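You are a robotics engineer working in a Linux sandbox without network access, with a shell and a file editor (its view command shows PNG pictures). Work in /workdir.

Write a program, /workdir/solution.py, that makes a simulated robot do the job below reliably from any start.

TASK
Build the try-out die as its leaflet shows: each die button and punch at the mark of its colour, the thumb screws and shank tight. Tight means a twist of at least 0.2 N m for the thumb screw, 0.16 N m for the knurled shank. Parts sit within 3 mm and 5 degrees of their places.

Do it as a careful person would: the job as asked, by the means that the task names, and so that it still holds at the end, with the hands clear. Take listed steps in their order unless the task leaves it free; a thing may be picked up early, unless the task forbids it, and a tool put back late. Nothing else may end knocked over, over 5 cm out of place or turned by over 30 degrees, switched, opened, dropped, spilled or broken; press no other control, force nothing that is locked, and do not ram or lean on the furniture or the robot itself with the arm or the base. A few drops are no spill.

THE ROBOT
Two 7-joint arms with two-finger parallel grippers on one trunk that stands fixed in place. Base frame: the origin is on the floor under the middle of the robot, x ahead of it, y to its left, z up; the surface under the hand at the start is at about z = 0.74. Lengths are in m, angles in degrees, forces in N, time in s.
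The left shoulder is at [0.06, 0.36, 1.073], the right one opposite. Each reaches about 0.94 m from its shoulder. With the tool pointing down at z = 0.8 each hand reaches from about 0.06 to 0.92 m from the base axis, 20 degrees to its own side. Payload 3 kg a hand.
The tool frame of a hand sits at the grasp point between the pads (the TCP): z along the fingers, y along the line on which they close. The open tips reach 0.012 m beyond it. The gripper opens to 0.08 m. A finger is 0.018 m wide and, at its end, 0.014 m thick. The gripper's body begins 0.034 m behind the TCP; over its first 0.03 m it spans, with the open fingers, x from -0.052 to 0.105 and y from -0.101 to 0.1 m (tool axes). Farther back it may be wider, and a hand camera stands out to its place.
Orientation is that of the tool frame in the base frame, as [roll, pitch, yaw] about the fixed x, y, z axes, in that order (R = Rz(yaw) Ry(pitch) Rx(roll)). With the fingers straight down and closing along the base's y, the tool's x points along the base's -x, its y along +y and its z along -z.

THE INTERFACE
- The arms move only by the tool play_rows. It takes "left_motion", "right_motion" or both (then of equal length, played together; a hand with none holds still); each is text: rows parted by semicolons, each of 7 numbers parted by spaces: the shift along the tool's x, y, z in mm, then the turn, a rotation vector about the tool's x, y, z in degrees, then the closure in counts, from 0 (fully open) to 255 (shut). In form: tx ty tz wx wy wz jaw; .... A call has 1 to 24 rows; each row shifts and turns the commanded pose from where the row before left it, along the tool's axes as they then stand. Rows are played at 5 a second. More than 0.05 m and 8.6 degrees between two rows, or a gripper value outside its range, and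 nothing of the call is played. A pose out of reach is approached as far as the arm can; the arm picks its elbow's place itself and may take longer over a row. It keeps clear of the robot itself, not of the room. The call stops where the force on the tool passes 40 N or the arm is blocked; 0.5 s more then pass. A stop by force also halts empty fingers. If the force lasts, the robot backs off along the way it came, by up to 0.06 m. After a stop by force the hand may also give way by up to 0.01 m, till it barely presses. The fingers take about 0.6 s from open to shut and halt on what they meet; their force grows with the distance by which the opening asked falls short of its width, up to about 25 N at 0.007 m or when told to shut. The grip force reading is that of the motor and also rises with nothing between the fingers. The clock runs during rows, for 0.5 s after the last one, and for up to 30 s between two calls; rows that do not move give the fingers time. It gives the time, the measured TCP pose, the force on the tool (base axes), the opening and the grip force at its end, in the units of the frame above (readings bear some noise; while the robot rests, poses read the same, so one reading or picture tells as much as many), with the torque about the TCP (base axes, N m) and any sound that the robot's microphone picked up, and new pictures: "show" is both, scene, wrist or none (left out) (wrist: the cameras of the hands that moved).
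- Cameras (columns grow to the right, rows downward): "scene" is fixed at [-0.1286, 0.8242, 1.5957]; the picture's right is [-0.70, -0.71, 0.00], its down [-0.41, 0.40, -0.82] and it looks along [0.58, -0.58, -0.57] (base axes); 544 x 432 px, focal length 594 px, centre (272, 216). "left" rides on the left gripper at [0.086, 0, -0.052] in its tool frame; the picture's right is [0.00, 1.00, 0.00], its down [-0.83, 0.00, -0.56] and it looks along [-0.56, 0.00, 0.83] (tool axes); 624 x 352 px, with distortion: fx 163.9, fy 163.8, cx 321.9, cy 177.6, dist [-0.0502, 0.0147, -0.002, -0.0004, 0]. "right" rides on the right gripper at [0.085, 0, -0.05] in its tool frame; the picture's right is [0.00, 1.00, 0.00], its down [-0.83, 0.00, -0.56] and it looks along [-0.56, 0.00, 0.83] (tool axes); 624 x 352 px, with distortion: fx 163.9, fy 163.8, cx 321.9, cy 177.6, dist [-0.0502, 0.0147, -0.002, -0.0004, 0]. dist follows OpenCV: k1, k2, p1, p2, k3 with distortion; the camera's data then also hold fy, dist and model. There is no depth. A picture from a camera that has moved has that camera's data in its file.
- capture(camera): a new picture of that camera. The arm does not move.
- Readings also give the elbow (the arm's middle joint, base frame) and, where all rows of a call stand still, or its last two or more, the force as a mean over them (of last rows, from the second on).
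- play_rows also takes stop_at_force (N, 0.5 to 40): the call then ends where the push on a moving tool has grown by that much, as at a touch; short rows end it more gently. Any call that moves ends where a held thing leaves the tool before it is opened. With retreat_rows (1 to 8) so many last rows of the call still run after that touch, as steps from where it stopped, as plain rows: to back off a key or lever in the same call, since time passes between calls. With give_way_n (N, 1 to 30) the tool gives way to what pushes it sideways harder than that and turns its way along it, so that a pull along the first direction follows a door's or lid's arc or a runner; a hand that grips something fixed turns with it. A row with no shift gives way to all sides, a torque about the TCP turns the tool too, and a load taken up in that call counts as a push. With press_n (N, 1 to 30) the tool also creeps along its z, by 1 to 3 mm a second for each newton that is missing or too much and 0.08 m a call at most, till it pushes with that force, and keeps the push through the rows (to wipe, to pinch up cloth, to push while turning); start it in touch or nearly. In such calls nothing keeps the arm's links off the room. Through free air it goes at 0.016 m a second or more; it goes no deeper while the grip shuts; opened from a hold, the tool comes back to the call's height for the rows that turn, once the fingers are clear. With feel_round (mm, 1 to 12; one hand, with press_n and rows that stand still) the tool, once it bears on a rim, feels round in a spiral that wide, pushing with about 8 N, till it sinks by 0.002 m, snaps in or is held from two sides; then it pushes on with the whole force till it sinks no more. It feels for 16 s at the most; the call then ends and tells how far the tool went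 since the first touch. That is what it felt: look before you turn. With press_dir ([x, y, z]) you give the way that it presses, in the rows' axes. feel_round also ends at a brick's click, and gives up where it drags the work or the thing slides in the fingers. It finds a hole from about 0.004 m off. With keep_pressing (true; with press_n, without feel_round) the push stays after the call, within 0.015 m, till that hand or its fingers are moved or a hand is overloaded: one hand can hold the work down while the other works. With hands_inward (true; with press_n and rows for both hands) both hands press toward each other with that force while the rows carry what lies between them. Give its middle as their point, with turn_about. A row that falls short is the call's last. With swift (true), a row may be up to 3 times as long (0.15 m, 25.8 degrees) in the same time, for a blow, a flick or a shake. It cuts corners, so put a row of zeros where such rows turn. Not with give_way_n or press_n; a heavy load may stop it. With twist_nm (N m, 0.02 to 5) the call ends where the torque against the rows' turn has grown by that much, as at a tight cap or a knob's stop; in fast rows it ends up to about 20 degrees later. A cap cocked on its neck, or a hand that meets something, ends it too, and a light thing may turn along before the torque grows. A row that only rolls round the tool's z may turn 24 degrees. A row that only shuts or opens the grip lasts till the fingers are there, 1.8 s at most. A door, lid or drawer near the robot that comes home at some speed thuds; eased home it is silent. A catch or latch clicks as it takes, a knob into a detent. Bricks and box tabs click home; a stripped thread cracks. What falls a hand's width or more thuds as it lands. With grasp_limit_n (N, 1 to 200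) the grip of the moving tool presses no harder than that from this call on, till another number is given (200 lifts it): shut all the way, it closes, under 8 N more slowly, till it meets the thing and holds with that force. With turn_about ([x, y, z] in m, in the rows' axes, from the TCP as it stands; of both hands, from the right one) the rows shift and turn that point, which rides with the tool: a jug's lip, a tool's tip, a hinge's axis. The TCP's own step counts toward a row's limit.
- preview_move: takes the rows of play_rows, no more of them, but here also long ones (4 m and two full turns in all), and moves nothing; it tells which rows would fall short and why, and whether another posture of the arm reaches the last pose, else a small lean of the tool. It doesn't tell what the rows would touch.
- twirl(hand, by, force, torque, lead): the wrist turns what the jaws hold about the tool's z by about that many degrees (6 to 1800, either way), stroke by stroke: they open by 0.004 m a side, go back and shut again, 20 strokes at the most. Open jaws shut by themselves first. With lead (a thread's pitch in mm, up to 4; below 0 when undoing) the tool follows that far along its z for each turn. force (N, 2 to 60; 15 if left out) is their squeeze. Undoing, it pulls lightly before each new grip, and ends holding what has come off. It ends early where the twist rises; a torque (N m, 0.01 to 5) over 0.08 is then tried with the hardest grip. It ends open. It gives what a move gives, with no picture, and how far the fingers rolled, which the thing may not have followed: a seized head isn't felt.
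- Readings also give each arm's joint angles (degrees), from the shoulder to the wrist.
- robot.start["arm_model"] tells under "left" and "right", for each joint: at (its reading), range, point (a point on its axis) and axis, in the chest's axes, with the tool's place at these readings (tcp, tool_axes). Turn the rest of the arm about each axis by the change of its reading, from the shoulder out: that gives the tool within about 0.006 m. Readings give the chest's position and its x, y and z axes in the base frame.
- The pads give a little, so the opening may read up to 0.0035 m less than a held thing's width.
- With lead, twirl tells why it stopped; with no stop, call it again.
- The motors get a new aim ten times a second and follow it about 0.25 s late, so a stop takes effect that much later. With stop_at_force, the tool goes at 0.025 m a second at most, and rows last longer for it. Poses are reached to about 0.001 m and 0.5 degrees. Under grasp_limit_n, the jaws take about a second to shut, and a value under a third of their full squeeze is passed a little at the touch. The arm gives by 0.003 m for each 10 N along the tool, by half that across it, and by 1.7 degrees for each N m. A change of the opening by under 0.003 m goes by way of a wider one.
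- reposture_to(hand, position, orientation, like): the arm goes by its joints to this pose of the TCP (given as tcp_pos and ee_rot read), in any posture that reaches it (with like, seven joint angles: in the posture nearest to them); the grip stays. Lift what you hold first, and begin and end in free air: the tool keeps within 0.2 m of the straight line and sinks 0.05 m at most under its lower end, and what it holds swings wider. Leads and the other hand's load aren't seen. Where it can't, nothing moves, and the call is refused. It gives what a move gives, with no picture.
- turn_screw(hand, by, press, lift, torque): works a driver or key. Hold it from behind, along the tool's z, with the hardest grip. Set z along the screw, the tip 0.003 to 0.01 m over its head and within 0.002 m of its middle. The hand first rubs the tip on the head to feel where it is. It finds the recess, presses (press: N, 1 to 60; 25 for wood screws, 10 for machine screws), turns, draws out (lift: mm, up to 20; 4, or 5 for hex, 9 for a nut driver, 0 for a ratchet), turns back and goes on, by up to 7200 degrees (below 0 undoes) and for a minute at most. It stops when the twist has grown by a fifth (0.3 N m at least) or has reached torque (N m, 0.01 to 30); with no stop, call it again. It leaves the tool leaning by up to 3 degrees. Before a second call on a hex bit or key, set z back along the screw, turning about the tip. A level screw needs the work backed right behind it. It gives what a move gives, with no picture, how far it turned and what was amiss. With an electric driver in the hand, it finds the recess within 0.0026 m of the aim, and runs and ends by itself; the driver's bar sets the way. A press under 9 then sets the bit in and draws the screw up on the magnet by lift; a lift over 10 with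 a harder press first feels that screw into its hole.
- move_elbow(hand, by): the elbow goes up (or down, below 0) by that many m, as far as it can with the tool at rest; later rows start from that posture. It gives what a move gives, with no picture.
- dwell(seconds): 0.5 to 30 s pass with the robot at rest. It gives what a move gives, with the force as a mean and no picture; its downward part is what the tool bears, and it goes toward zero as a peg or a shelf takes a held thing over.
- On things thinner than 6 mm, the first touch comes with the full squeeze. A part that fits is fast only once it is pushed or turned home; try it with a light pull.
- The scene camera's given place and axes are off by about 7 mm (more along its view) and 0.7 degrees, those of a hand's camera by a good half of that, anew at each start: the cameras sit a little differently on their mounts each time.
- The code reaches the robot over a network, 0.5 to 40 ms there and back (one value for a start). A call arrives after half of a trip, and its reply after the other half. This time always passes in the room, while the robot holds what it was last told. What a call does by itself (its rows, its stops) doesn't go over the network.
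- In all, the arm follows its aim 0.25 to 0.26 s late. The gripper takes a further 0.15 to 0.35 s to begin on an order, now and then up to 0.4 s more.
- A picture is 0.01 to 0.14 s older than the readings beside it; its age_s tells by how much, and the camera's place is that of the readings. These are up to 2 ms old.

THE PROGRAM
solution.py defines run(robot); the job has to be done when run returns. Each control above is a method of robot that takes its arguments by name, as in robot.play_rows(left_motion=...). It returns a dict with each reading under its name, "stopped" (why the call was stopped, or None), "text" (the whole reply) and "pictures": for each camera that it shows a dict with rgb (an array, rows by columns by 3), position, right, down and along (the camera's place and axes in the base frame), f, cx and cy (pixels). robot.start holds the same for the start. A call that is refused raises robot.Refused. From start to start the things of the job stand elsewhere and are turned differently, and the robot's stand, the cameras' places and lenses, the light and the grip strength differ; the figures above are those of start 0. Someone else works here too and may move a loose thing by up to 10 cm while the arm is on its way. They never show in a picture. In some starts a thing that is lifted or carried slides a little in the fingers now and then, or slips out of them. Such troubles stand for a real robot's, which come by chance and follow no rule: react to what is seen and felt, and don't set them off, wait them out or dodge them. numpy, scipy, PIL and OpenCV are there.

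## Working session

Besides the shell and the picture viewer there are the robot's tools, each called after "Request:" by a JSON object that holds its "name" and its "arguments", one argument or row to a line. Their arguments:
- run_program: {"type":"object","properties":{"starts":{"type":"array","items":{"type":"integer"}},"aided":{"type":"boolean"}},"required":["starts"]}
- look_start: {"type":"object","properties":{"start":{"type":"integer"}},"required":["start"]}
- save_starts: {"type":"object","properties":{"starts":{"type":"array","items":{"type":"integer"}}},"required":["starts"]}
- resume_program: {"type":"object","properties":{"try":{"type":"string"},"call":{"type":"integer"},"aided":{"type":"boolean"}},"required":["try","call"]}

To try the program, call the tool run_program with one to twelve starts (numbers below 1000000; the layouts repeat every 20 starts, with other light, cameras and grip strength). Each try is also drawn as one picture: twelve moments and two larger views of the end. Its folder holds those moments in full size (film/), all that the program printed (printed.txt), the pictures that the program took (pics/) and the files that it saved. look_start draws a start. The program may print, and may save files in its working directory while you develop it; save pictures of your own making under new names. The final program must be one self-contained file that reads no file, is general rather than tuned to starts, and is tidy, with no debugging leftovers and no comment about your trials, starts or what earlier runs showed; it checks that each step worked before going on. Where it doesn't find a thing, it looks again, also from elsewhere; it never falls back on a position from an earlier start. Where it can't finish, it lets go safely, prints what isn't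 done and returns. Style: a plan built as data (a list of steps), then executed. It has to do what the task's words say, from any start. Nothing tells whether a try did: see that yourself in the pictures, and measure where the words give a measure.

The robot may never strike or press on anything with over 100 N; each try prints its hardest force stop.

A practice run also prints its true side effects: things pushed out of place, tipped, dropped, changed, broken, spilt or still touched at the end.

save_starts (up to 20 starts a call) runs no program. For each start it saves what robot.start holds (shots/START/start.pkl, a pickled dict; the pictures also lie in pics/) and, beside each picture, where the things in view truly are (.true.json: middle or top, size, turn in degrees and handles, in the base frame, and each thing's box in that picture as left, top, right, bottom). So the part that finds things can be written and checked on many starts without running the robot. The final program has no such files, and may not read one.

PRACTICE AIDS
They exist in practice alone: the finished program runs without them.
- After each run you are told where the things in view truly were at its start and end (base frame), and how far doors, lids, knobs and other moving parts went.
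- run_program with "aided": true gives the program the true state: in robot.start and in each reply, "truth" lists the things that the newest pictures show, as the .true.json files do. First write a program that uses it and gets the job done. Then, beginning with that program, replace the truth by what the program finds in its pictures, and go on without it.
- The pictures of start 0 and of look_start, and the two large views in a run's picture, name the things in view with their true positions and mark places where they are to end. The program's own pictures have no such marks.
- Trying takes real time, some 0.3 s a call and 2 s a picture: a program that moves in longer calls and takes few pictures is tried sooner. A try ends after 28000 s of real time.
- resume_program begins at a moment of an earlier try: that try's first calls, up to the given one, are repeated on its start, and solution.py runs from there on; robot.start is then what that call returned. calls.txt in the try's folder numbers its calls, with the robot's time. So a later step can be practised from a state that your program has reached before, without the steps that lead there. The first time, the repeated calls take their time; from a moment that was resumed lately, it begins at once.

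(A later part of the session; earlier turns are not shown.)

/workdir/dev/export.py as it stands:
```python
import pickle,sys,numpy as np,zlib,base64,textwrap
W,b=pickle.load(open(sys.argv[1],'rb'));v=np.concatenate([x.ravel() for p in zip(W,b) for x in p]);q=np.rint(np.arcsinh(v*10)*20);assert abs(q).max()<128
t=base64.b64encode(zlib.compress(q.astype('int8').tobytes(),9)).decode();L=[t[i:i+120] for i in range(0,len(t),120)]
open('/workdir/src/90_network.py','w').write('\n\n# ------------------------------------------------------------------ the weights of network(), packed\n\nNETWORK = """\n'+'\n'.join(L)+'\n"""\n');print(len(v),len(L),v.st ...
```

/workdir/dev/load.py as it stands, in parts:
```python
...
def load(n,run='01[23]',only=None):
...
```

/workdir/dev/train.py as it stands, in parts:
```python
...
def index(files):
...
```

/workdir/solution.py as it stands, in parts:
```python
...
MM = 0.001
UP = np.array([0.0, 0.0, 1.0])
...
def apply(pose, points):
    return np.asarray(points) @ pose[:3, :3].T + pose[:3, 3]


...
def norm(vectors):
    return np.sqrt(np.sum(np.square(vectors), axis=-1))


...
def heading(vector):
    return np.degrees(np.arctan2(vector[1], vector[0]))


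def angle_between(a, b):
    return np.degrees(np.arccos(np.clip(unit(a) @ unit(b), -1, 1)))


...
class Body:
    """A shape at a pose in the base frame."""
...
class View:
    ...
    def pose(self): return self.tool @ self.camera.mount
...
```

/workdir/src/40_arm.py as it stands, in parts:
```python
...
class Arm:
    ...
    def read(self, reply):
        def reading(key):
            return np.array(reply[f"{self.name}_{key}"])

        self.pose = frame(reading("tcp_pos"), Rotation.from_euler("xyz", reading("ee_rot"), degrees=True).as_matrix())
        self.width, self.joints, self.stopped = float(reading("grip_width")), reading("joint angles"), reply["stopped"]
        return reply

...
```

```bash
        totals[free] += trouble_at(arm, pieces, shifted(tools[indices[free] % len(tools)], UP * (target.slide + 0.025)), bodies)
        return totals

    cost, index = cheapest(costs, further_costs)
    return cost, target.poses[index % len(tools)], falls[index // len(tools)]


def way_out(arm, grasp, load, opening, bodies):
    """The cost and the shifts by which a part that is gripped so comes free: straight up, or out from under something."""
    resting = Body(load.kind, grasp @ load.pose)
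    near = [body for body in bodies if body.gaps(resting.shape, resting.pose[None], 0.02)[0] < 0.02]
    heights = np.arange(0.03, 0.1, 0.01)
    lifted = crowding([(load, 10 * MM)], np.array([shifted(grasp, UP * height) for height in heights]), near)
    rise = UP * heights[np.argmin(lifted + 20 * heights)]
    sideways = [UP * 5 * MM + spin[:3, 0] * run for run in (0.015, 0.035, 0.06) for spin in SPINS[::3]]
    for cost, shifts in [(0, [rise])] + [(1 + 20 * norm(side), [UP * 5 * MM, side, side + rise]) for side in sideways]:
        poses = along_lines([shifted(grasp, UP * 4 * MM)] + [shifted(grasp, shift) for shift in shifts], 6 * MM, 8)
        if min(body.gaps(load.shape, poses @ load.pose, 5 * MM).min() for body in bodies) > -1.5 * MM:
            if crowding(hand(opening), poses, bodies).max() < BLOCKED:
                return cost + trouble_at(arm, hand(opening), poses[-1:], bodies)[0], shifts
    return BLOCKED, []


@dataclasses.dataclass
class Transfer:
    """How a part is to be taken up and where it is to go."""

    cost: float = BLOCKED
    arm: Arm = None
    grasp: np.ndarray = None  # the tool's pose
    hold: np.ndarray = None   # the part's pose in the tool's frame
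    width: float = 0.0
    opening: float = 0.0
    shifts: list = None       # the way out from the grasp
    target: Target = None


def plan_transfer(arms, part, target, bodies):
    """The cheapest way to take a part from where it is to a target."""
    pose, best = part.pose, Transfer()
    if part.kind.is_round and 3 < part.tilt < 177:
        pose = pose @ turn("z", heading(pose[2]))
    poses, widths, hold_costs = holds(part.kind)
    grasps = (pose @ likenesses(part.kind)[:, None] @ inverse(poses)).reshape(-1, 4, 4)
    ways = np.arange(len(grasps)) % len(poses)
    costs = hold_costs[ways] + lean_cost(grasps) + 6 * np.abs(grasps[:, 2, 1]) + BLOCKED * (np.abs(grasps[:, 2, 1]) > 0.6)
    least = np.array([np.min(target.costs + lean_cost(target.poses @ inverse(hold))) for hold in poses])
    openings = np.minimum(widths[:, None] + (14 * MM, 7 * MM), OPEN)
    for arm in sorted(arms, key=lambda arm: arm.distance(part.middle)):
        if arm.distance(part.middle) > 0.95:
            continue
        release_cost = functools.cache(lambda way: plan_release(arm, poses[way], widths[way], target, bodies)[0])
        order = np.argsort(costs + least[ways])
        for indices in np.split(order, range(300, len(order), 300)):
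            indices = indices[costs[indices] + least[ways[indices]] < best.cost - 0.5]
            if not len(indices):
                break
            options, base = [], costs[indices] + strain(arm, grasps[indices], bodies)
            for opening in np.unique(openings[ways[indices]]):
                some = (base < best.cost) & np.any(openings[ways[indices]] == opening, 1)
                tight = 0.8 * (opening - widths[ways[indices[some]]] < 10 * MM)
                totals = base[some] + tight + crowding(hand(opening), grasps[indices[some]], bodies)
                options += zip(totals, indices[some], itertools.repeat(opening))
            for cost, index, opening in sorted(options):
                way = ways[index]
                if cost + least[way] < best.cost - 0.3 and cost + release_cost(way) < best.cost - 0.1:
                    out_cost, shifts = way_out(arm, grasps[index], Body(part.kind, poses[way]), opening, bodies)
                    if (total := cost + release_cost(way) + out_cost) < best.cost:
                        best = Transfer(total, arm, grasps[index], poses[way], widths[way], opening, shifts, target)
    return best


def resting_places(part, scene):
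    """Targets at which a part can be put down in the open, to be taken up in a better grip."""
    kind, bodies = part.kind, scene.bodies(but=[part])
    tray, dice = scene.fixtures[0], np.random.default_rng()
    levels = [scene.grid(0.02, [0]), apply(tray.pose, lattice(spread(-0.095, 0.095, 0.02), spread(-0.115, 0.115, 0.02), [0.012]))]
    spots = np.vstack([level.reshape(-1, 3) for level in levels] + [apply(tray.pose, np.array(TRAY_TOPS) * MM)])
    inside = np.min((BENCH.shape.high - np.abs(apply(inverse(scene.bench.pose), spots)))[:, :2], 1)
    room = np.full(len(spots), 0.07)
    for body in bodies[1:]:
        for point in body.hull:
            room = np.where(point[2] > spots[:, 2] + 3 * MM, np.minimum(room, norm((spots - point)[:, :2])), room)
        room[body.distance(spots + UP * 3 * MM) < 0] = 0
    costs = 40 * (0.07 - room) + 4 * norm(spots - scene.die[0].middle) + dice.uniform(0, 0.5, len(spots))
    costs += BLOCKED * ((room < kind.shape.reach + 5 * MM) | (norm((spots - part.middle)[:, :2]) < 0.02))

    def target(way, extra, groups):
        chosen = [index for group in groups for index in np.argsort(costs + BLOCKED * ~group)[:3] if group[index]]
        base = shifted(way, -apply(way, kind.shape.middle) * (1, 1, 0) - UP * apply(way, kind.shape.hull)[:, 2].min())
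        turns = SPINS @ base if way[2, 2] > 0.9 else (SPINS[::2, None] @ base @ SPINS[::6]).reshape(-1, 4, 4)
        return Target(np.concatenate([shifted(turns, spots[index]) for index in chosen]), np.repeat(costs[chosen] + extra, len(turns)))

    height = spots[:, 2] - BENCH_Z
    if kind.stands:
        yield target(np.eye(4), 0, [(inside > 0.06) & (height < 0.02), (inside > 0.025) & (inside < 0.06), height > 0.02])
    else:
        holes, depth = HOLDERS[kind is SCREW]
        empty = [place for place in apply(tray.pose, np.array(holes) * MM)
                 if all(norm((other.middle - place)[:2]) > 0.02 for other in scene.loose)]
        if empty:
            poses = np.concatenate([shifted(SPINS, place) for place in empty])
            yield Target(poses, np.ones(len(poses)), depth * MM, 12 * MM)
    yield target(turn("y", 90), 4, [(inside > 0.09) & (height < 0.02)])


def plan_drag(arms, scene):
    """The post by which the shoe is best drawn, and the shift; None where it stands well enough."""
    shoe, others = scene.die[0], scene.bodies(but=[scene.bench, *scene.die])
    posts = np.outer(POSTS, (MM, 0, 0))

    def stretch(arm, points):
        return (np.maximum(arm.distance(points) - 0.68, 0) / 0.05) ** 2

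    def unhandiness(poses):
        tops = apply(poses, posts)
        reach = [np.min([stretch(arm, part.middle) + stretch(arm, tops if part.kind.is_round else poses[:, None, :3, 3]).max(1)
                         for arm in arms], 0) for part in scene.loose]
        depth = apply(inverse(scene.bench.pose), tops)[..., 0].max(1)
        room = [body.gaps(SHOE.shape, poses, 0.05) for body in others]
        return np.mean(reach, 0) + (np.maximum(depth + 0.07, 0) / 0.04) ** 2 + 2 * np.sum((1 - np.array(room) / 0.05) ** 2, 0)

    best = unhandiness(shoe.pose[None])[0] - 0.4, None
    least_gaps = [body.gaps(SHOE.shape, shoe.pose[None], 0.016)[0] - MM for body in others]
    for post, spin in itertools.product(posts, SPINS):
        poses, stride = [shoe.pose], spin[:3, 0] * 0.015
        for _ in range(10):
            lever, top = poses[-1][:3, :3] @ post, apply(poses[-1], post)
            swivel = np.degrees(np.cross(lever, stride)[2] / (lever @ lever + SHOE_DRAG_RADIUS ** 2))
            poses.append(frame(top + stride) @ turn("z", swivel) @ frame(-top) @ poses[-1])
        poses = np.array(poses[1:])
        clear = [body.gaps(SHOE.shape, poses, 0.016) > gap for body, gap in zip(others, least_gaps)]
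        clear.append(apply(inverse(scene.bench.pose) @ poses, SHOE.shape.hull)[..., 0].min(1) > BENCH.shape.low[0] - 5 * MM)
        for count, cost in enumerate(unhandiness(poses)[np.cumprod(np.all(clear, 0)) > 0], 1):
            best = min(best, (cost + 0.06 * count, (post, stride * count)), key=lambda option: option[0])
    return best[1]
EOF
python - <<'EOF'
s=open('/workdir/src/20_things.py').read()
s=s.replace('BOARD = Kind(','''TRAY_TOPS = (0, -90, 38), (75, 15, 65), (75, 65, 65)
HOLDERS = ([(75, y, 14) for y in (-10, 40, 90)], 51), ([(x, -90, 14) for x in (-24, 24)], 24)
SHOE_DRAG_RADIUS = 0.1
BOARD = Kind(''')
open('/workdir/src/20_things.py','w').write(s)
EOF
cat > src/70_job.py <<'EOF'


# ------------------------------------------------------------------ the job

@dataclasses.dataclass(frozen=True)
class Seat:
    """Where a part belongs, in mm on the part that carries it."""

    kind: Kind
    carrier: Kind
    x: float
    z: float
    slide: float  # how far it goes down from where it first engages
    fall: float   # how much of that it may go by itself
    thread: float = 0  # how far it is then screwed in

    def pose(self, scene):
        return next(body.pose for body in scene.die if body.kind is self.carrier) @ frame((self.x * MM, 0, self.z * MM))

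    def target(self, scene):
        poses = self.pose(scene) @ (np.eye(4)[None] if len(self.kind.shape.marks) else SPINS if self.kind.is_round else SPINS[::12])
        return Target(poses, np.zeros(len(poses)), self.slide * MM, self.fall * MM)


class Job:
    """The robot at work. Each step checks its outcome and raises Trouble where that is not right."""

    def __init__(self, robot):
        self.robot, self.arms = robot, [Arm(robot, "left"), Arm(robot, "right")]
        self.scene, self.fitted = None, {}

    # moving

    def nearest_arm(self, place):
        return min(self.arms, key=lambda arm: arm.distance(place) + 0.1 * (norm(arm.pose - arm.rest).max() < 0.02) * (arm.distance(place) > 0))

    def travel(self, arm, target):
        """Brings a hand to a pose through free air, once the other one is out of the way."""
        if target is not arm.rest:
            self.rest([other for other in self.arms if other is not arm])
        arm.move(*route(arm, target, self.scene), pace=0.02 if arm.load else 0.03)
        if arm.stopped:
            raise Trouble(arm.stopped)
        if norm(step_between(arm.pose, target) * (1, 1, 1, 0.1, 0.1, 0.1)) > 0.01:
            raise Trouble(f"the {arm.name} hand fell short")

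    def rest(self, arms=None):
        for arm in arms or self.arms:
            if norm(arm.pose - arm.rest).max() > 0.02:
                self.travel(arm, arm.rest)

    def back_off(self, arm):
        """Lifts a hand out from among the things, by the way that keeps it clearest of them."""
        shifts = [0 * UP] + [unit(way) * run for run in (0.02, 0.04, 0.07)
                             for way in (UP, -arm.pose[:3, 2], UP - self.scene.bench.pose[:3, 0])]
        ways = [along_lines([arm.pose, shifted(arm.pose, shift)], 0.01, 8) for shift in shifts]
        bodies = self.scene.bodies()
        costs = [np.minimum(crowding(hand(arm.width), way, bodies), 5).mean() + 10 * norm(shift)
                 + trouble_at(arm, hand(OPEN, 2.5) + hand(arm.width, 2.5), way[-1:], bodies)[0] for way, shift in zip(ways, shifts)]
        if np.argmin(costs):
            arm.play(ways[np.argmin(costs)])

    # looking

    def overview(self):
        """Pictures of the whole bench, from over its front edge and from over its middle."""
        bench, views = self.scene.bench.pose, []
        stations = [((-0.21, y, 0.21), yaw) for y, yaw in zip(np.arange(-0.5, 0.51, 0.2), itertools.cycle((-25, 25)))]
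        stations += [((0, y, 0.23), -90 if y > 0.05 else 90) for y in np.arange(0.58, -0.5, -0.145)]
        for arm in self.arms:
            arm.grip(OPEN)
            for place, yaw in stations:
                eye = apply(bench, place)
                if arm is min(self.arms, key=lambda arm: arm.distance(eye)):
                    poses = np.array([frame(eye, bench[:3, :3]) @ turn("z", angle) @ DOWN @ frame(-arm.camera.mount[:3, 3])
                                      for angle in (yaw, -yaw, 0)])
                    for pose in poses[trouble_at(arm, hand(OPEN, 2.5), poses, self.scene.bodies()) < 3][:1]:
                        self.travel(arm, pose)
                        views.append(arm.look())
        return views

    def look_at(self, place, count=2, views=(), arm=None):
        """The given views of a place and so many more, each from another side."""
        arm, views = arm or self.nearest_arm(place), list(views)
        arm.grip(OPEN)
        for _ in range(count):
            self.travel(arm, viewpoint(arm, place, self.scene, views))
            views.append(arm.look())
        return views

    def survey(self):
        self.scene = Scene([arm.look() for arm in self.arms])
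        views = self.overview()
        self.scene.find_fixtures(views)
        self.scene.find_parts(views)

    def inspect(self, kind):
        """A loose part of this kind, just seen close up, and the views of it."""
        scene = self.scene
        for _ in range(3):
            if all(part.kind is not kind for part in scene.loose):
                views = self.overview()
                scene.find_die(views)
                scene.find_parts(views)
            known = [part for part in scene.loose if part.kind is kind]
            if not known:
                break
            place = min(known, key=lambda part: norm(part.middle - scene.die[0].middle)).middle
            views = self.look_at(place)
            scene.find_parts(views, place, 0.12)
            for part in scene.loose:
                if part.kind is kind and norm(part.middle - place) < 0.03:
                    return part, views
        raise Trouble(f"no {kind.name} is to be seen")

    # handling

    def take(self, part, views, transfer):
        """Grips a part, after a last look at it, and lifts it."""
        arm, scene = transfer.arm, self.scene
        self.travel(arm, shifted(transfer.grasp, transfer.shifts[-1]))
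        view, before = arm.look(), part.middle
        if likeness(part, [Backdrop(view, scene.bodies(but=[part]))]) < 0:
            raise Trouble(f"the {part.kind.name} is no longer where it was")
        align([([part], freedom(1, 1, 0.5))], [*views, view, view], scene.bodies(), (2, 1.5))
        grasp = shifted(transfer.grasp, part.middle - before)
        way = [shifted(grasp, shift) for shift in transfer.shifts]
        arm.grip(transfer.opening)
        arm.settle(way[-1])
        arm.move(*way[-2::-1], shifted(grasp, UP * MM), pace=5 * MM, stop_at_force=8)
        if not arm.stopped:
            arm.settle(grasp)
        if norm((arm.pose - grasp)[:3, 3]) > 3 * MM:
            raise Trouble(f"something is in the way of the fingers at the {part.kind.name}")
        arm.grip(0)
        if not -3.5 * MM < arm.width - transfer.width < 2 * MM:
            arm.grip(transfer.opening)
            raise Trouble(f"the fingers did not close on the {part.kind.name}")
        offset = (inverse(arm.pose) @ grasp)[:3, 3] * (1, 0, 1)
        arm.load = Body(part.kind, shifted(transfer.hold, offset))
        scene.loose.remove(part)
        arm.move(*way, pace=5 * MM)
        if arm.stopped:
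            raise Trouble(arm.stopped)

    def check_load(self, arm):
        """Looks how the part sits in the fingers. Gives the view."""
        view, kind = arm.look(), arm.load.kind
        held, backdrops = Body(kind, arm.pose @ arm.load.pose), [Backdrop(view, self.scene.bodies())]
        if arm.width < 4 * MM:
            raise Trouble(f"the {kind.name} slipped out of the fingers")
        align([([held], freedom(0.4, 0.2, 0.6, 0.3, 1, 0.2, arm.pose[:3, :3]))], [view], [], (5, 4, 3, 2, 1.5))
        arm.load.pose = inverse(arm.pose) @ held.pose
        return view

    def lower(self, arm, goal, slide, fall):
        """Lowers the held part to a pose, feeling round where it meets a rim. Tells whether it got there."""
        tool = goal @ inverse(arm.load.pose)
        arm.settle(shifted(tool, UP * (slide + 3 * MM)))
        for attempt in range(4):
            if attempt:
                arm.play([arm.pose] * 5, press_n=8, feel_round=4, press_dir=(-arm.pose[2, :3]).tolist())
            rest = arm.pose[2, 3] - tool[2, 3] - fall
            if rest > 0:
                arm.move(shifted(arm.pose, -UP * (rest + 0.5 * MM)), pace=2 * MM, give_way_n=2, stop_at_force=10)
            if arm.pose[2, 3] - tool[2, 3] - fall < 2 * MM:
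                return True
            if not slide:
                break
        return False

    def let_go(self, arm):
        """Opens the fingers a little and lifts them off the part. Gives the part where it was let go."""
        part, arm.load = Body(arm.load.kind, arm.pose @ arm.load.pose), None
        arm.grip(min(arm.width + 10 * MM, OPEN))
        self.scene.loose.append(part)
        self.back_off(arm)
        return part

    def put_down(self, arm, target):
        cost, goal, fall = plan_release(arm, arm.load.pose, arm.width, target, self.scene.bodies())
        if cost >= BLOCKED:
            raise Trouble(f"there is no room to put the {arm.load.kind.name} down")
        self.travel(arm, shifted(goal @ inverse(arm.load.pose), UP * (target.slide + 0.02)))
        self.check_load(arm)
        self.lower(arm, goal, target.slide, fall)
        self.let_go(arm).pose = goal

    def insert(self, arm, seat):
        """Brings the held part into its seat."""
        scene = self.scene
        for _ in range(3):
            target = seat.target(scene)
            cost, goal, fall = plan_release(arm, arm.load.pose, arm.width, target, scene.bodies())
            if cost >= BLOCKED:
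                break
            in_seat = inverse(seat.pose(scene)) @ goal
            self.travel(arm, shifted(goal @ inverse(arm.load.pose), UP * (target.slide + 0.02)))
            view = self.check_load(arm)
            scene.find_die([view], [Body(seat.kind, arm.pose @ arm.load.pose)])
            if norm((seat.pose(scene) - goal)[:3, 3]) < 0.01:
                if self.lower(arm, seat.pose(scene) @ in_seat, target.slide, fall):
                    return
                arm.move(shifted(arm.pose, UP * (view.tool - arm.pose)[2, 3]), pace=4 * MM, give_way_n=2)
        raise Trouble(f"the {seat.kind.name} does not go in")

    def is_seated(self, part, seat, arm):
        """Looks whether a part that was just let go sits where it belongs."""
        scene, pose = self.scene, seat.pose(self.scene)
        views = self.look_at(apply(pose, UP * part.shape.high[2]), 2, arm=arm)
        backdrops = [Backdrop(view, scene.bodies(but=[part])) for view in views]
        seeds = np.array([shifted(pose, UP * height * MM) for height in np.arange(0, seat.slide + 2)])
        part.pose = best_pose(part.kind, seeds, freedom(0.7, 0.7, 1, 1, 1), backdrops, [], 5)[0]
        align([([part], freedom(1, 1, 1, 1, 1, 1))], views, scene.bodies(), (3, 2, 2, 1.5))
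        return norm(part.middle - apply(pose, part.shape.middle)) < 3 * MM and part.tilt < 5 and likeness(part, backdrops) > 0.3

    # the steps

    def draw_shoe(self):
        """Draws the shoe by its posts to where the hands that bring the parts reach it well."""
        scene, shoe = self.scene, self.scene.die[0]
        for _ in range(4):
            if not (drag := plan_drag(self.arms, scene)):
                return
            post, shift = drag
            grasps = shifted(SPINS @ DOWN, apply(shoe.pose, post + UP * 0.085))
            costs = np.array([trouble_at(arm, hand(0.03, 2), grasps, scene.bodies(but=[shoe]))
                              + trouble_at(arm, hand(0.03, 2), shifted(grasps, shift), scene.bodies(but=[shoe]))
                              + np.abs(grasps[:, :3, 0] @ unit(shift)) + norm(grasps[:, :3, 0] - arm.pose[:3, 0]) / 5 for arm in self.arms])
            if costs.min() >= BLOCKED:
                return
            arm, grasp = self.arms[costs.min(1).argmin()], grasps[costs.min(0).argmin()]
            self.travel(arm, shifted(grasp, UP * 0.05))
            scene.find_die([arm.look()])
            top = apply(shoe.pose, post + UP * 0.085)
            if norm(top - grasp[:3, 3]) > 5 * MM:
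                continue
            arm.grip(0.03)
            arm.move(frame(top, grasp[:3, :3]), pace=5 * MM, stop_at_force=10)
            arm.grip(0)
            arm.move(shifted(arm.pose, shift), pace=6 * MM)
            scene.move_die(shifted(shoe.pose, (arm.pose[:3, 3] - top) * (1, 1, 0)))
            arm.grip(0.03)
            arm.move(shifted(arm.pose, UP * 0.06), pace=0.01)
            scene.find_die(self.look_at(shoe.pose[:3, 3] + UP * 0.07, arm=arm))

    def fit(self, seat):
        """Takes a part to its seat, by way of a better place where it cannot go there from where it is."""
        scene = self.scene
        for _ in range(3):
            part, views = self.inspect(seat.kind)
            bodies = scene.bodies(but=[part])
            direct = transfer = plan_transfer(self.arms, part, seat.target(scene), bodies)
            if direct.cost > 12:
                for target in resting_places(part, scene):
                    detour = plan_transfer(self.arms, part, target, bodies)
                    if detour.cost + 4 < min(direct.cost, BLOCKED):
                        transfer = detour
                        break
            if transfer.cost >= BLOCKED:
                break
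            self.origin = part.pose
            self.take(part, views, transfer)
            if transfer is not direct:
                self.put_down(transfer.arm, transfer.target)
                continue
            self.insert(transfer.arm, seat)
            part = self.let_go(transfer.arm)
            if not self.is_seated(part, seat, transfer.arm):
                raise Trouble(f"the {seat.kind.name} does not sit in its place")
            scene.loose.remove(part)
            part.pose = frame((*part.middle[:2], seat.pose(scene)[2, 3])) @ turn("z", heading(part.pose[:, 0]))
            scene.die.append(part)
            self.fitted[seat] = part
            return
        raise Trouble(f"the {seat.kind.name} cannot be gripped so that it goes in")

    def tighten(self, seat, lead, torque):
        """Twirls a threaded part in till it resists with that torque."""
        scene, part = self.scene, self.fitted[seat]
        grasps = shifted(SPINS @ DOWN, apply(part.pose, UP * (part.shape.high[2] + (1 if part.kind is SCREW else -3) * MM)))
        costs = np.array([trouble_at(arm, hand(0.036), grasps, scene.bodies()) + np.abs(arm.linkage.solve(grasps)[0][:, 6] + 45) / 60
                          + 10 * arm.distance(part.middle) for arm in self.arms])
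        arm, grasp = self.arms[costs.min(1).argmin()], grasps[costs.min(0).argmin()]
        self.travel(arm, shifted(grasp, UP * 0.03))
        arm.grip(0.036)
        arm.settle(grasp)
        for _ in range(4):
            reply = arm.read(self.robot.twirl(hand=arm.name, by=1080, force=15, torque=torque, lead=lead))
            if arm.stopped:
                break
        arm.opening = arm.width
        self.back_off(arm)
        self.look_at(part.middle, arm=arm)

    def recover(self):
        """Empties the hands and gets them clear."""
        for arm in self.arms:
            if arm.load and arm.width > 4 * MM:
                poses = self.origin @ likenesses(arm.load.kind)
                try:
                    self.put_down(arm, Target(poses, np.zeros(len(poses)), 0.03, 4 * MM))
                except Trouble:
                    pass
            if arm.load:
                part = self.let_go(arm)
                part.pose = shifted(part.pose, UP * (BENCH_Z + 0.02 - part.middle[2]))
            if self.scene:
                self.back_off(arm)

    def attempt(self, step):
        for _ in range(6):
            try:
                step.action(self, *step.arguments)
                return True
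            except (Trouble, self.robot.Refused) as trouble:
                print(f"{step.name}: {trouble}")
                self.recover()
        return False


Step = collections.namedtuple("Step", "name action arguments", defaults=[()])

SCREW_SEATS = [Seat(SCREW, TOP_PLATE, x, 0, 16, 6, 8) for x in SCREW_HOLES]
SHANK_SEAT = Seat(SHANK, TOP_PLATE, 0, 24, 2, 0, 8)
SEATS = [
    *(Seat(kind, SHOE, x, 14, 8, 4) for kind, x in zip(BUTTONS, STATIONS)),
    *(Seat(COLLAR, SHOE, x, 22, 82, 48) for x in POSTS),
    Seat(GUIDE_PLATE, SHOE, 0, 38, 66, 12),
    *(Seat(SPRING, SHOE, x, 48, 56, 20) for x in POSTS),
    Seat(PUNCH_PLATE, SHOE, 0, 78, 26, 2),
    *(Seat(kind, GUIDE_PLATE, x, 1, 51, 8) for kind, x in zip(PUNCHES, STATIONS)),
    Seat(TOP_PLATE, PUNCH_PLATE, 0, 12, 8, 2),
    *SCREW_SEATS,
]
PLAN = [
    Step("find the parts", Job.survey),
    Step("bring the die shoe within reach", Job.draw_shoe),
    *(Step(f"fit the {seat.kind.name}", Job.fit, (seat,)) for seat in SEATS),
    *(Step("tighten the thumb screw", Job.tighten, (seat, 1.0, 0.3)) for seat in SCREW_SEATS),
    Step("fit the knurled shank", Job.fit, (SHANK_SEAT,)),
    Step("tighten the knurled shank", Job.tighten, (SHANK_SEAT, 1.25, 0.25)),
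    Step("take the hands away", Job.rest),
]


def run(robot):
    job = Job(robot)
    for index, step in enumerate(PLAN):
        if not job.attempt(step):
            print("Not done: " + "; ".join(step.name for step in PLAN[index:-1]))
            job.attempt(PLAN[-1])
            return
    print("The die is built.")
EOF
cat > dev/p1.py <<'EOF'
exec(open('/workdir/dev/t9.py').read().split("if __name__")[0])
def lean(p): return angle_between(p[:3,2],-UP)
for n in map(int,sys.argv[1:]):
    arms,views,S,G=scene_of(n,'none');S.loose=G;arms=list(arms.values());shoe=S.die[0];o=[];t0=time.time()
    for k in range(4):
        d=plan_drag(arms,S)
        if not d: break
        post,sh=d
        for _ in range(10):
            lever,top=shoe.pose[:3,:3]@post,apply(shoe.pose,post);shoe.pose=frame(top+sh/10)@turn('z',np.degrees(np.cross(lever,sh/10)[2]/(lever@lever+.01)))@frame(-top)@shoe.pose
        o.append((sh[:2]/MM).round())
    print(n,'drags',*o,pr(shoe.pose),'%.0fs'%(time.time()-t0));o=[]
    for seat in SEATS+[SHANK_SEAT]:
        part=min((p for p in S.loose if p.kind is seat.kind),key=lambda p:norm(p.middle-shoe.middle));t0=time.time();B=S.bodies(but=[part]);T=plan_transfer(arms,part,seat.target(S),B)
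        def desc(T):
            if T.cost>=BLOCKED: return 'BLOCKED'
            c,g,f=plan_release(T.arm,T.hold,T.width,T.target,B);return f"{T.arm.name[0]}{T.cost:.1f}({c:.1f}) L{lean(T.grasp):.0f}/{lean(g@inverse(T.hold)):.0f} f{f/MM:.0f}"+(' side' if len(T.shifts)>1 else '')
        s=''.join(w[0] for w in seat.kind.name.split())+(' T%.0f'%part.tilt if part.tilt>5 else '')+' '+desc(T)
        if T.cost>12:
            for tg in resting_places(part,S): s+=' > '+desc(plan_transfer(arms,part,tg,B))
        o.append(s+' %.0fs'%(time.time()-t0));S.loose.remove(part);part.pose=seat.pose(S);S.die.append(part)
    print('   '+' | '.join(o),flush=True)
EOF
cat /tmp/tra.txt; OMP_NUM_THREADS=1 timeout 500 python dev/p1.py 0 6
```

```text
19908 0.204 82 94 94 84 63 81 94 89 92 82 72 end 91.3
0 drags [-75. 130.] [571.2 -50.1 740. ] y-265.6 t0.0 1sTraceback (most recent call last):
  File "/workdir/dev/p1.py", line 14, in <module>
    part=min((p for p in S.loose if p.kind is seat.kind),key=lambda p:norm(p.middle-shoe.middle));t0=time.time();B=S.bodies(but=[part]);T=plan_transfer(arms,part,seat.target(S),B)
                                                                                                                                          ~~~~~~~~~~~~~^^^^^^^^^^^^^^^^^^^^^^^^^^^^
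  File "/workdir/src/60_planning.py", line 220, in plan_transfer
    if cost + least[way] < best.cost - 0.3 and cost + release_cost(way) < best.cost - 0.1:
                                                      ~~~~~~~~~~~~^^^^^
  File "/workdir/src/60_planning.py", line 206, in <lambda>
    release_cost = functools.cache(lambda way: plan_release(arm, poses[way], widths[way], target, bodies)[0])
                                               ~~~~~~~~~~~~^^^^^^^^^^^^^^^^^^^^^^^^^^^^^^^^^^^^^^^^^^^^^^
  File "/workdir/src/60_planning.py", line 158, in plan_release
    cost, index = cheapest(costs, further_costs)
                  ~~~~~~~~^^^^^^^^^^^^^^^^^^^^^^
  File "/workdir/src/60_planning.py", line 16, in cheapest
    best = min(best, *zip(costs[indices] + further_costs(indices), indices))
                                           ~~~~~~~~~~~~~^^^^^^^^^
  File "/workdir/src/60_planning.py", line 153, in further_costs
    totals = trouble_at(arm, pieces, poses[indices], bodies)
  File "/workdir/src/60_planning.py", line 46, in trouble_at
    costs = crowding(pieces, poses, bodies)
  File "/workdir/src/60_planning.py", line 30, in crowding
    gaps = body.gaps(piece.shape, poses[free] @ piece.pose, room)
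  File "/workdir/src/10_geometry.py", line 250, in gaps
    near = self.shape.distance(middles) < shape.reach + limit
           ~~~~~~~~~~~~~~~~~~~^^^^^^^^^
  File "/workdir/src/10_geometry.py", line 186, in distance
    low, high = points.reshape(3, -1).min(1) - limit, points.reshape(3, -1).max(1) + limit
                ~~~~~~~~~~~~~~~~~~~~~~~~~^^^
    return umr_minimum(a, axis, None, out, keepdims, initial, where)
ValueError: zero-size array to reduction operation minimum which has no identity
```

```bash
cd /workdir && cat > dev/ed.py <<'EOF'
def ed(f,*pairs):
    import glob
    f=glob.glob(f'/workdir/src/{f}*')[0] if '/' not in f else f;s=open(f).read()
    for a,b in zip(pairs[::2],pairs[1::2]):
        if isinstance(a,tuple):
            i=s.index(a[0]);j=s.index(a[1],i+1) if a[1] else len(s);s=s[:i]+b+s[j:]
        else:
            assert a in s,a;s=s.replace(a,b)
    open(f,'w').write(s)
EOF
PYTHONPATH=dev python - <<'EOF'
from ed import ed
ed('60','''        free = costs < BLOCKED
        gaps =''','''        free = costs < BLOCKED
        if not free.any():
            break
        gaps =''',
'''tops)[..., 0].max(1)
''','''tops)[..., 0]
        aside = (np.maximum(np.abs(depth + 0.1).max(1) - 0.03, 0) / 0.04) ** 2
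''',"(np.maximum(depth + 0.07, 0) / 0.04) ** 2 + 2","aside + 2")
EOF
OMP_NUM_THREADS=1 timeout 560 python dev/p1.py 0 6
```

```text
0 drags [-67. 117.] [576.1 -63.3 740. ] y-267.5 t0.0 1s
   gdb r1.9(1.8) L0/0 f4 5s | bdb l1.4(1.4) L0/0 f4 1s | sdb l1.9(1.8) L0/0 f4 3s | bc l2.7(1.6) L0/0 f42 2s | bc l2.1(1.6) L0/0 f42 1s | gp r2.0(1.5) L0/0 f12 0s | ds l0.2(0.1) L0/0 f0 0s | ds l1.6(0.4) L10/10 f0 1s | pp r0.6(0.0) L0/0 f0 0s | gp l1.0(0.9) L0/0 f6 1s | bp l1.0(0.9) L0/0 f6 1s | sp l1.2(0.9) L2/0 f6 1s | tp r0.0(0.0) L0/0 f0 0s | ts l0.0(0.0) L0/0 f0 0s | ts l0.0(0.0) L0/0 f0 0s | ks l0.1(0.0) L0/0 f0 0s
6 drags [-105.    0.] [ 556.5 -155.8  740. ] y88.3 t0.0 1s
   gdb T90 l5.5(4.3) L10/80 f4 4s | bdb l1.4(1.4) L0/0 f4 1s | sdb T90 BLOCKED > l5.1(4.7) L10/80 f0 > l5.4(5.1) L10/10 f0 5s | bc r2.1(1.6) L0/0 f42 1s | bc l2.1(1.6) L0/0 f42 1s | gp r2.0(1.5) L0/0 f12 0s | ds l2.7(0.4) L10/10 f0 3s | ds l0.2(0.1) L0/0 f0 0s | pp r0.6(0.0) L0/0 f0 0s | gp T87 BLOCKED > BLOCKED > BLOCKED 1s | bp l1.0(0.9) L0/0 f6 1s | sp l1.0(0.9) L0/0 f6 1s | tp r0.0(0.0) L0/0 f0 0s | ts l0.0(0.0) L0/0 f0 0s | ts l0.0(0.0) L0/0 f0 0s | ks l0.1(0.0) L0/0 f0 0s
```

```bash
cd /workdir && ls runs/013_start19 && ls runs/013_start19/pics | head -3 && du -sh runs/013_start19 && sed -n 1,4p runs/013_start19/calls.txt | cut -c1-200
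cat > dev/logtail.py <<'EOF'


# ---- dev logging
import pickle as _pk,time as _tm,traceback as _tb,builtins as _bi
np.set_printoptions(precision=2,suppress=True,linewidth=200)
_L=open('log.txt','w');_V=open('views.pkl','wb');_S=dict(t=0,n=0,depth=0,truth=[],job=None,last=None,trouble=[])
def _log(*a): _bi.print('%6.1f'%_S['t'],'  '*_S['depth'],*a,file=_L,flush=True)
def print(*a): _log('PRINT',*a);_S['trouble'].append(' '.join(map(str,a))[:110])
def _pr(p): return '%s y%.1f t%.1f'%((p[:3,3]*1000).round(1),heading(p[:,0]),angle_between(p[:3,2],UP))
def _err(b):
    c=[t for t in _S['truth'] if t['name']==b.kind.name]
    if not c: return f'{b.kind.name} {_pr(b.pose)}'
    t=min(c,key=lambda t:norm(b.middle-t['centre']));return f"{b.kind.name} {_pr(b.pose)} err {((b.middle-t['centre'])/MM).round(1)} trueT {t['tilt']}"
class _R:
    def __init__(s,r): s.r=r;s.start=r.start;s.Refused=r.Refused
    def __getattr__(s,n):
        def f(**k):
            r=getattr(s.r,n)(**k);_S['t']=r.get('t',_S['t'])
            if n=='capture':
                a=next(a for a in _S['job'].arms if a.name==k['camera']);p=dict(r['pictures'][a.name]);p['rgb']=cv2.imencode('.png',p['rgb'])[1];_S['truth']=r.get('truth') or [];sc=_S['job'].scene
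                _pk.dump(dict(arm=a.name,pic=p,tool=a.pose,width=a.width,truth=r.get('truth'),joints=a.joints,t=_S['t'],mount=a.camera.mount,load=a.load and (a.load.kind.name,a.load.pose),
                  scene=sc and [[(b.kind.name,b.pose) for b in g] for g in ([sc.bench],sc.fixtures,sc.die,sc.loose)]),_V);_V.flush();_log('. view',_S['n']);_S['n']+=1
            elif n!='dwell':
                h=k.get('hand') or ('left' if 'left_motion' in k else 'right');o={a:b for a,b in k.items() if 'motion' not in a and a not in('hand','press_dir')};x=[l for l in r['text'].split('\n') if l and not l.startswith(('t:','left_','right_','chest'))]
                _log('.',n[:5],h[0],k.get(h+'_motion','').count(';')+1,*[f'{a[:5]}={b}' for a,b in o.items()],(np.array(r[h+'_tcp_pos'])*1000).round(1),'F',r[h+'_wrist_force'],'w',round(r[h+'_grip_width']*1000,1),*([np.round(r[h+'_joint angles'])] if not o else []),*(['!!']+x if x else []))
            return r
        return f
def _wrap(owner,name,post=None):
    g=globals();f=g[name] if owner is None else getattr(owner,name)
    def w(*a,**k):
        t=_tm.process_time()
        if not post: _log(name,*[x.kind.name for x in a if hasattr(x,'kind')])
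        _S['depth']+=1
        try: r=f(*a,**k)
        finally: _S['depth']-=1
        if post: _log(name,post(r,*a),'(%.1fs)'%(_tm.process_time()-t))
        return r
    if owner is None: g[name]=w
    else: setattr(owner,name,w)
for _n in 'survey draw_shoe fit take insert put_down let_go tighten recover overview clear_way'.split():
    if hasattr(Job,_n): _wrap(Job,_n)
_wrap(None,'plan_transfer',lambda T,arms,p,*a:_err(p)+(' BLOCKED' if T.cost>=BLOCKED else f' {T.arm.name} cost {T.cost:.1f} lean {angle_between(T.grasp[:3,2],-UP):.0f} hold {_pr(T.hold)} out {(np.array(T.shifts[-1])/MM).round()}'))
_wrap(None,'plan_drag',lambda r,*a:r)
_wrap(None,'plan_release',lambda r,*a:'cost %.1f fall %.0f'%(r[0],r[2]/MM)) if 0 else 0
_wrap(Scene,'find_die',lambda r,s,*a:_err(s.die[0]))
_wrap(Scene,'find_parts',lambda r,s,*a:'missing '+str([k.name for k in (collections.Counter(PARTS)-collections.Counter(b.kind for b in s.die+s.loose)).elements()]))
_wrap(Job,'check_load',lambda r,j,a,*x:_err(Body(a.load.kind,a.pose@a.load.pose))+' hold '+_pr(a.load.pose))
_wrap(Job,'lower',lambda r,*a:r)
_wrap(Job,'is_seated',lambda r,j,p,seat,*a:f'{r} {_err(p)} off {((p.middle-apply(seat.pose(j.scene),p.shape.middle))/MM).round(1)}')
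_init=Job.__init__
def _i(s,r): _S['job']=s;_init(s,r)
Job.__init__=_i
_run=run
def run(robot):
    _pk.dump(dict(robot.start),_V);t=_tm.process_time()
    try: _run(_R(robot))
    except Exception: _log(_tb.format_exc());_S['trouble'].append('CRASH '+_tb.format_exc()[-150:])
    _bi.print('cpu %.0f'%(_tm.process_time()-t),len(_S['trouble']),_S['trouble'][-1:])
EOF
cat > dev/mk.sh <<'EOF'
cd /workdir; cat src/*.py dev/logtail.py "$@" > solution.py; python -m py_compile solution.py
EOF
python dev/export.py data/a.net; sh dev/mk.sh; sed -i 's/        o.append(s+/        if T.cost>4 or time.time()-t0>6: o.append(s+/; s/%(time.time()-t0));S.loose.remove(part)/%(time.time()-t0))\n        S.loose.remove(part)/' dev/p1.py; (OMP_NUM_THREADS=1 nohup python dev/p1.py 1 2 3 4 5 $(seq 7 19) > /tmp/p1.txt 2>&1 &); (sleep 120; ps aux --sort=-%cpu | head -5 | cut -c1-150 > /tmp/ps.txt) > /dev/null 2>&1 &
```

```text
calls.txt
data.pkl
film
film.png
pics
printed.txt
solution.py
000_left.json
000_left.png
000_right.json
31M	runs/013_start19
1 3.2 s play_rows
2 5.3 s play_rows
3 8.7 s play_rows
4 9.7 s dwell
14589 140 0.33537492
```

Request:
{"name": "run_program", "arguments": {
  "starts": [20,32,35],
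  "aided": true
}}

```text
start 20: the program ran to its end; ended at 1137 s after 593 calls; force stops 4, the hardest at 50 N; side effects: none; picture: runs/014_start20/film.png
truly, at the start (base frame, m): die shoe middle [0.613, -0.175, 0.792], turned 69.0 degrees; gold die button middle [0.528, 0.245, 0.75], turned -138.0 degrees; gold punch middle [0.773, 0.246, 0.769], turned -100.0 degrees; black die button middle [0.57, 0.338, 0.762], turned -105.0 degrees; black punch middle [0.779, 0.194, 0.769], turned -143.0 degrees; silver die button middle [0.572, 0.263, 0.762], turned -90.0 degrees; silver punch middle [0.747, 0.357, 0.782], turned -30.0 degrees; brass collar middle [0.643, 0.227, 0.76], turned -167.0 degrees; die spring middle [0.668, 0.006, 0.755], turned 134.0 degrees; brass collar middle [0.609, 0.351, 0.76], turned 70.0 degrees; die spring middle [0.768, 0.145, 0.755], turned 83.0 degrees; guide plate middle [0.757, -0.443, 0.767], turned -90.0 degrees; punch plate middle [0.613, -0.442, 0.768], turned -90.0 degrees; top plate middle [0.685, -0.443, 0.775], turned -90.0 degrees; thumb screw middle [0.631, 0.148, 0.775], turned -90.0 degrees; thumb screw middle [0.671, 0.084, 0.761], turned -78.0 degrees
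truly, at the end (base frame, m): die shoe middle [0.576, -0.043, 0.792], turned 94.0 degrees; gold die button middle [0.578, -0.068, 0.764], turned -51.0 degrees; gold punch middle [0.773, 0.246, 0.769], turned -100.0 degrees; black die button middle [0.576, -0.043, 0.764], turned -43.0 degrees; black punch middle [0.808, 0.2, 0.746], turned -110.0 degrees; silver die button middle [0.572, 0.263, 0.762], turned -90.0 degrees; silver punch middle [0.747, 0.357, 0.782], turned -30.0 degrees; brass collar middle [0.643, 0.227, 0.76], turned -166.0 degrees; die spring middle [0.668, 0.006, 0.755], turned 134.0 degrees; brass collar middle [0.609, 0.351, 0.76], turned 71.0 degrees; die spring middle [0.768, 0.145, 0.755], turned 83.0 degrees; guide plate middle [0.757, -0.443, 0.767], turned -90.0 degrees; punch plate middle [0.613, -0.442, 0.768], turned -90.0 degrees; top plate middle [0.685, -0.443, 0.775], turned -90.0 degrees; thumb screw middle [0.631, 0.148, 0.775], turned -90.0 degrees; thumb screw middle [0.681, 0.086, 0.749], turned -90.0 degrees
cpu 282 11 ['Not done: fit the black die button; fit the silver die button; fit the brass collar; fit the brass collar; fit']

start 32: the program ran to its end; ended at 753 s after 404 calls; force stops 0; side effects: none; picture: runs/014_start32/film.png
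truly, at the start (base frame, m): die shoe middle [0.61, -0.135, 0.792], turned -64.0 degrees; gold die button middle [0.544, 0.191, 0.75], turned -31.0 degrees; gold punch middle [0.801, 0.27, 0.769], turned 64.0 degrees; black die button middle [0.606, 0.37, 0.75], turned -89.0 degrees; black punch middle [0.768, 0.215, 0.769], turned 13.0 degrees; silver die button middle [0.583, 0.288, 0.762], turned -90.0 degrees; silver punch middle [0.763, 0.344, 0.769], turned -156.0 degrees; brass collar middle [0.571, 0.413, 0.748], turned 124.0 degrees; die spring middle [0.827, 0.325, 0.755], turned 106.0 degrees; brass collar middle [0.617, 0.274, 0.76], turned -172.0 degrees; die spring middle [0.632, 0.031, 0.755], turned -47.0 degrees; guide plate middle [0.761, -0.442, 0.767], turned -87.0 degrees; punch plate middle [0.618, -0.45, 0.768], turned -87.0 degrees; top plate middle [0.689, -0.446, 0.775], turned -87.0 degrees; thumb screw middle [0.631, 0.148, 0.775], turned -90.0 degrees; thumb screw middle [0.679, 0.148, 0.775], turned -90.0 degrees
truly, at the end (base frame, m): die shoe middle [0.583, -0.053, 0.792], turned -66.0 degrees; gold die button middle [0.572, -0.031, 0.764], turned 52.0 degrees; gold punch middle [0.801, 0.27, 0.769], turned 64.0 degrees; black die button middle [0.583, -0.053, 0.764], turned 98.0 degrees; black punch middle [0.768, 0.215, 0.769], turned 13.0 degrees; silver die button middle [0.583, 0.288, 0.762], turned -90.0 degrees; silver punch middle [0.763, 0.344, 0.769], turned -156.0 degrees; brass collar middle [0.571, 0.413, 0.748], turned 124.0 degrees; die spring middle [0.827, 0.325, 0.755], turned 106.0 degrees; brass collar middle [0.617, 0.274, 0.76], turned -172.0 degrees; die spring middle [0.632, 0.031, 0.755], turned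 -47.0 degrees; guide plate middle [0.761, -0.442, 0.767], turned -87.0 degrees; punch plate middle [0.618, -0.45, 0.768], turned -87.0 degrees; top plate middle [0.689, -0.446, 0.775], turned -87.0 degrees; thumb screw middle [0.631, 0.148, 0.775], turned -90.0 degrees; thumb screw middle [0.679, 0.148, 0.775], turned -90.0 degrees
cpu 201 8 ['Not done: fit the black die button; fit the silver die button; fit the brass collar; fit the brass collar; fit']

start 35: the program ran to its end; ended at 541 s after 286 calls; force stops 0; side effects: ds button gold on the floor; picture: runs/014_start35/film.png
truly, at the start (base frame, m): die shoe middle [0.615, -0.047, 0.792], turned -33.0 degrees; gold die button middle [0.536, 0.301, 0.75], turned -139.0 degrees; gold punch middle [0.783, 0.302, 0.769], turned 129.0 degrees; black die button middle [0.609, 0.471, 0.75], turned -133.0 degrees; black punch middle [0.785, 0.234, 0.769], turned -33.0 degrees; silver die button middle [0.562, 0.339, 0.762], turned -115.0 degrees; silver punch middle [0.794, 0.386, 0.769], turned 15.0 degrees; brass collar middle [0.62, 0.094, 0.748], turned -170.0 degrees; die spring middle [0.829, 0.359, 0.755], turned -74.0 degrees; brass collar middle [0.584, 0.153, 0.748], turned 99.0 degrees; die spring middle [0.689, 0.438, 0.755], turned -36.0 degrees; guide plate middle [0.727, -0.403, 0.767], turned -97.0 degrees; punch plate middle [0.584, -0.386, 0.768], turned -97.0 degrees; top plate middle [0.655, -0.395, 0.775], turned -97.0 degrees; thumb screw middle [0.638, 0.165, 0.761], turned -111.0 degrees; thumb screw middle [0.695, 0.178, 0.773], turned 65.0 degrees
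truly, at the end (base frame, m): die shoe middle [0.602, -0.007, 0.792], turned -50.0 degrees; gold punch middle [0.783, 0.302, 0.769], turned 129.0 degrees; black die button middle [0.609, 0.471, 0.75], turned -133.0 degrees; black punch middle [0.785, 0.234, 0.769], turned -33.0 degrees; silver die button middle [0.562, 0.339, 0.762], turned -115.0 degrees; silver punch middle [0.794, 0.386, 0.769], turned 15.0 degrees; brass collar middle [0.62, 0.094, 0.748], turned -170.0 degrees; die spring middle [0.829, 0.359, 0.755], turned -74.0 degrees; brass collar middle [0.584, 0.153, 0.748], turned 99.0 degrees; die spring middle [0.689, 0.438, 0.755], turned -36.0 degrees; guide plate middle [0.727, -0.403, 0.767], turned -97.0 degrees; punch plate middle [0.584, -0.386, 0.768], turned -97.0 degrees; top plate middle [0.655, -0.395, 0.775], turned -97.0 degrees; thumb screw middle [0.638, 0.165, 0.761], turned -111.0 degrees; thumb screw middle [0.695, 0.178, 0.773], turned 65.0 degrees; knurled shank middle [0.65, 0.276, 0.772], turned 93.0 degrees
cpu 156 7 ['Not done: fit the gold die button; fit the black die button; fit the silver die button; fit the brass collar; ']
```

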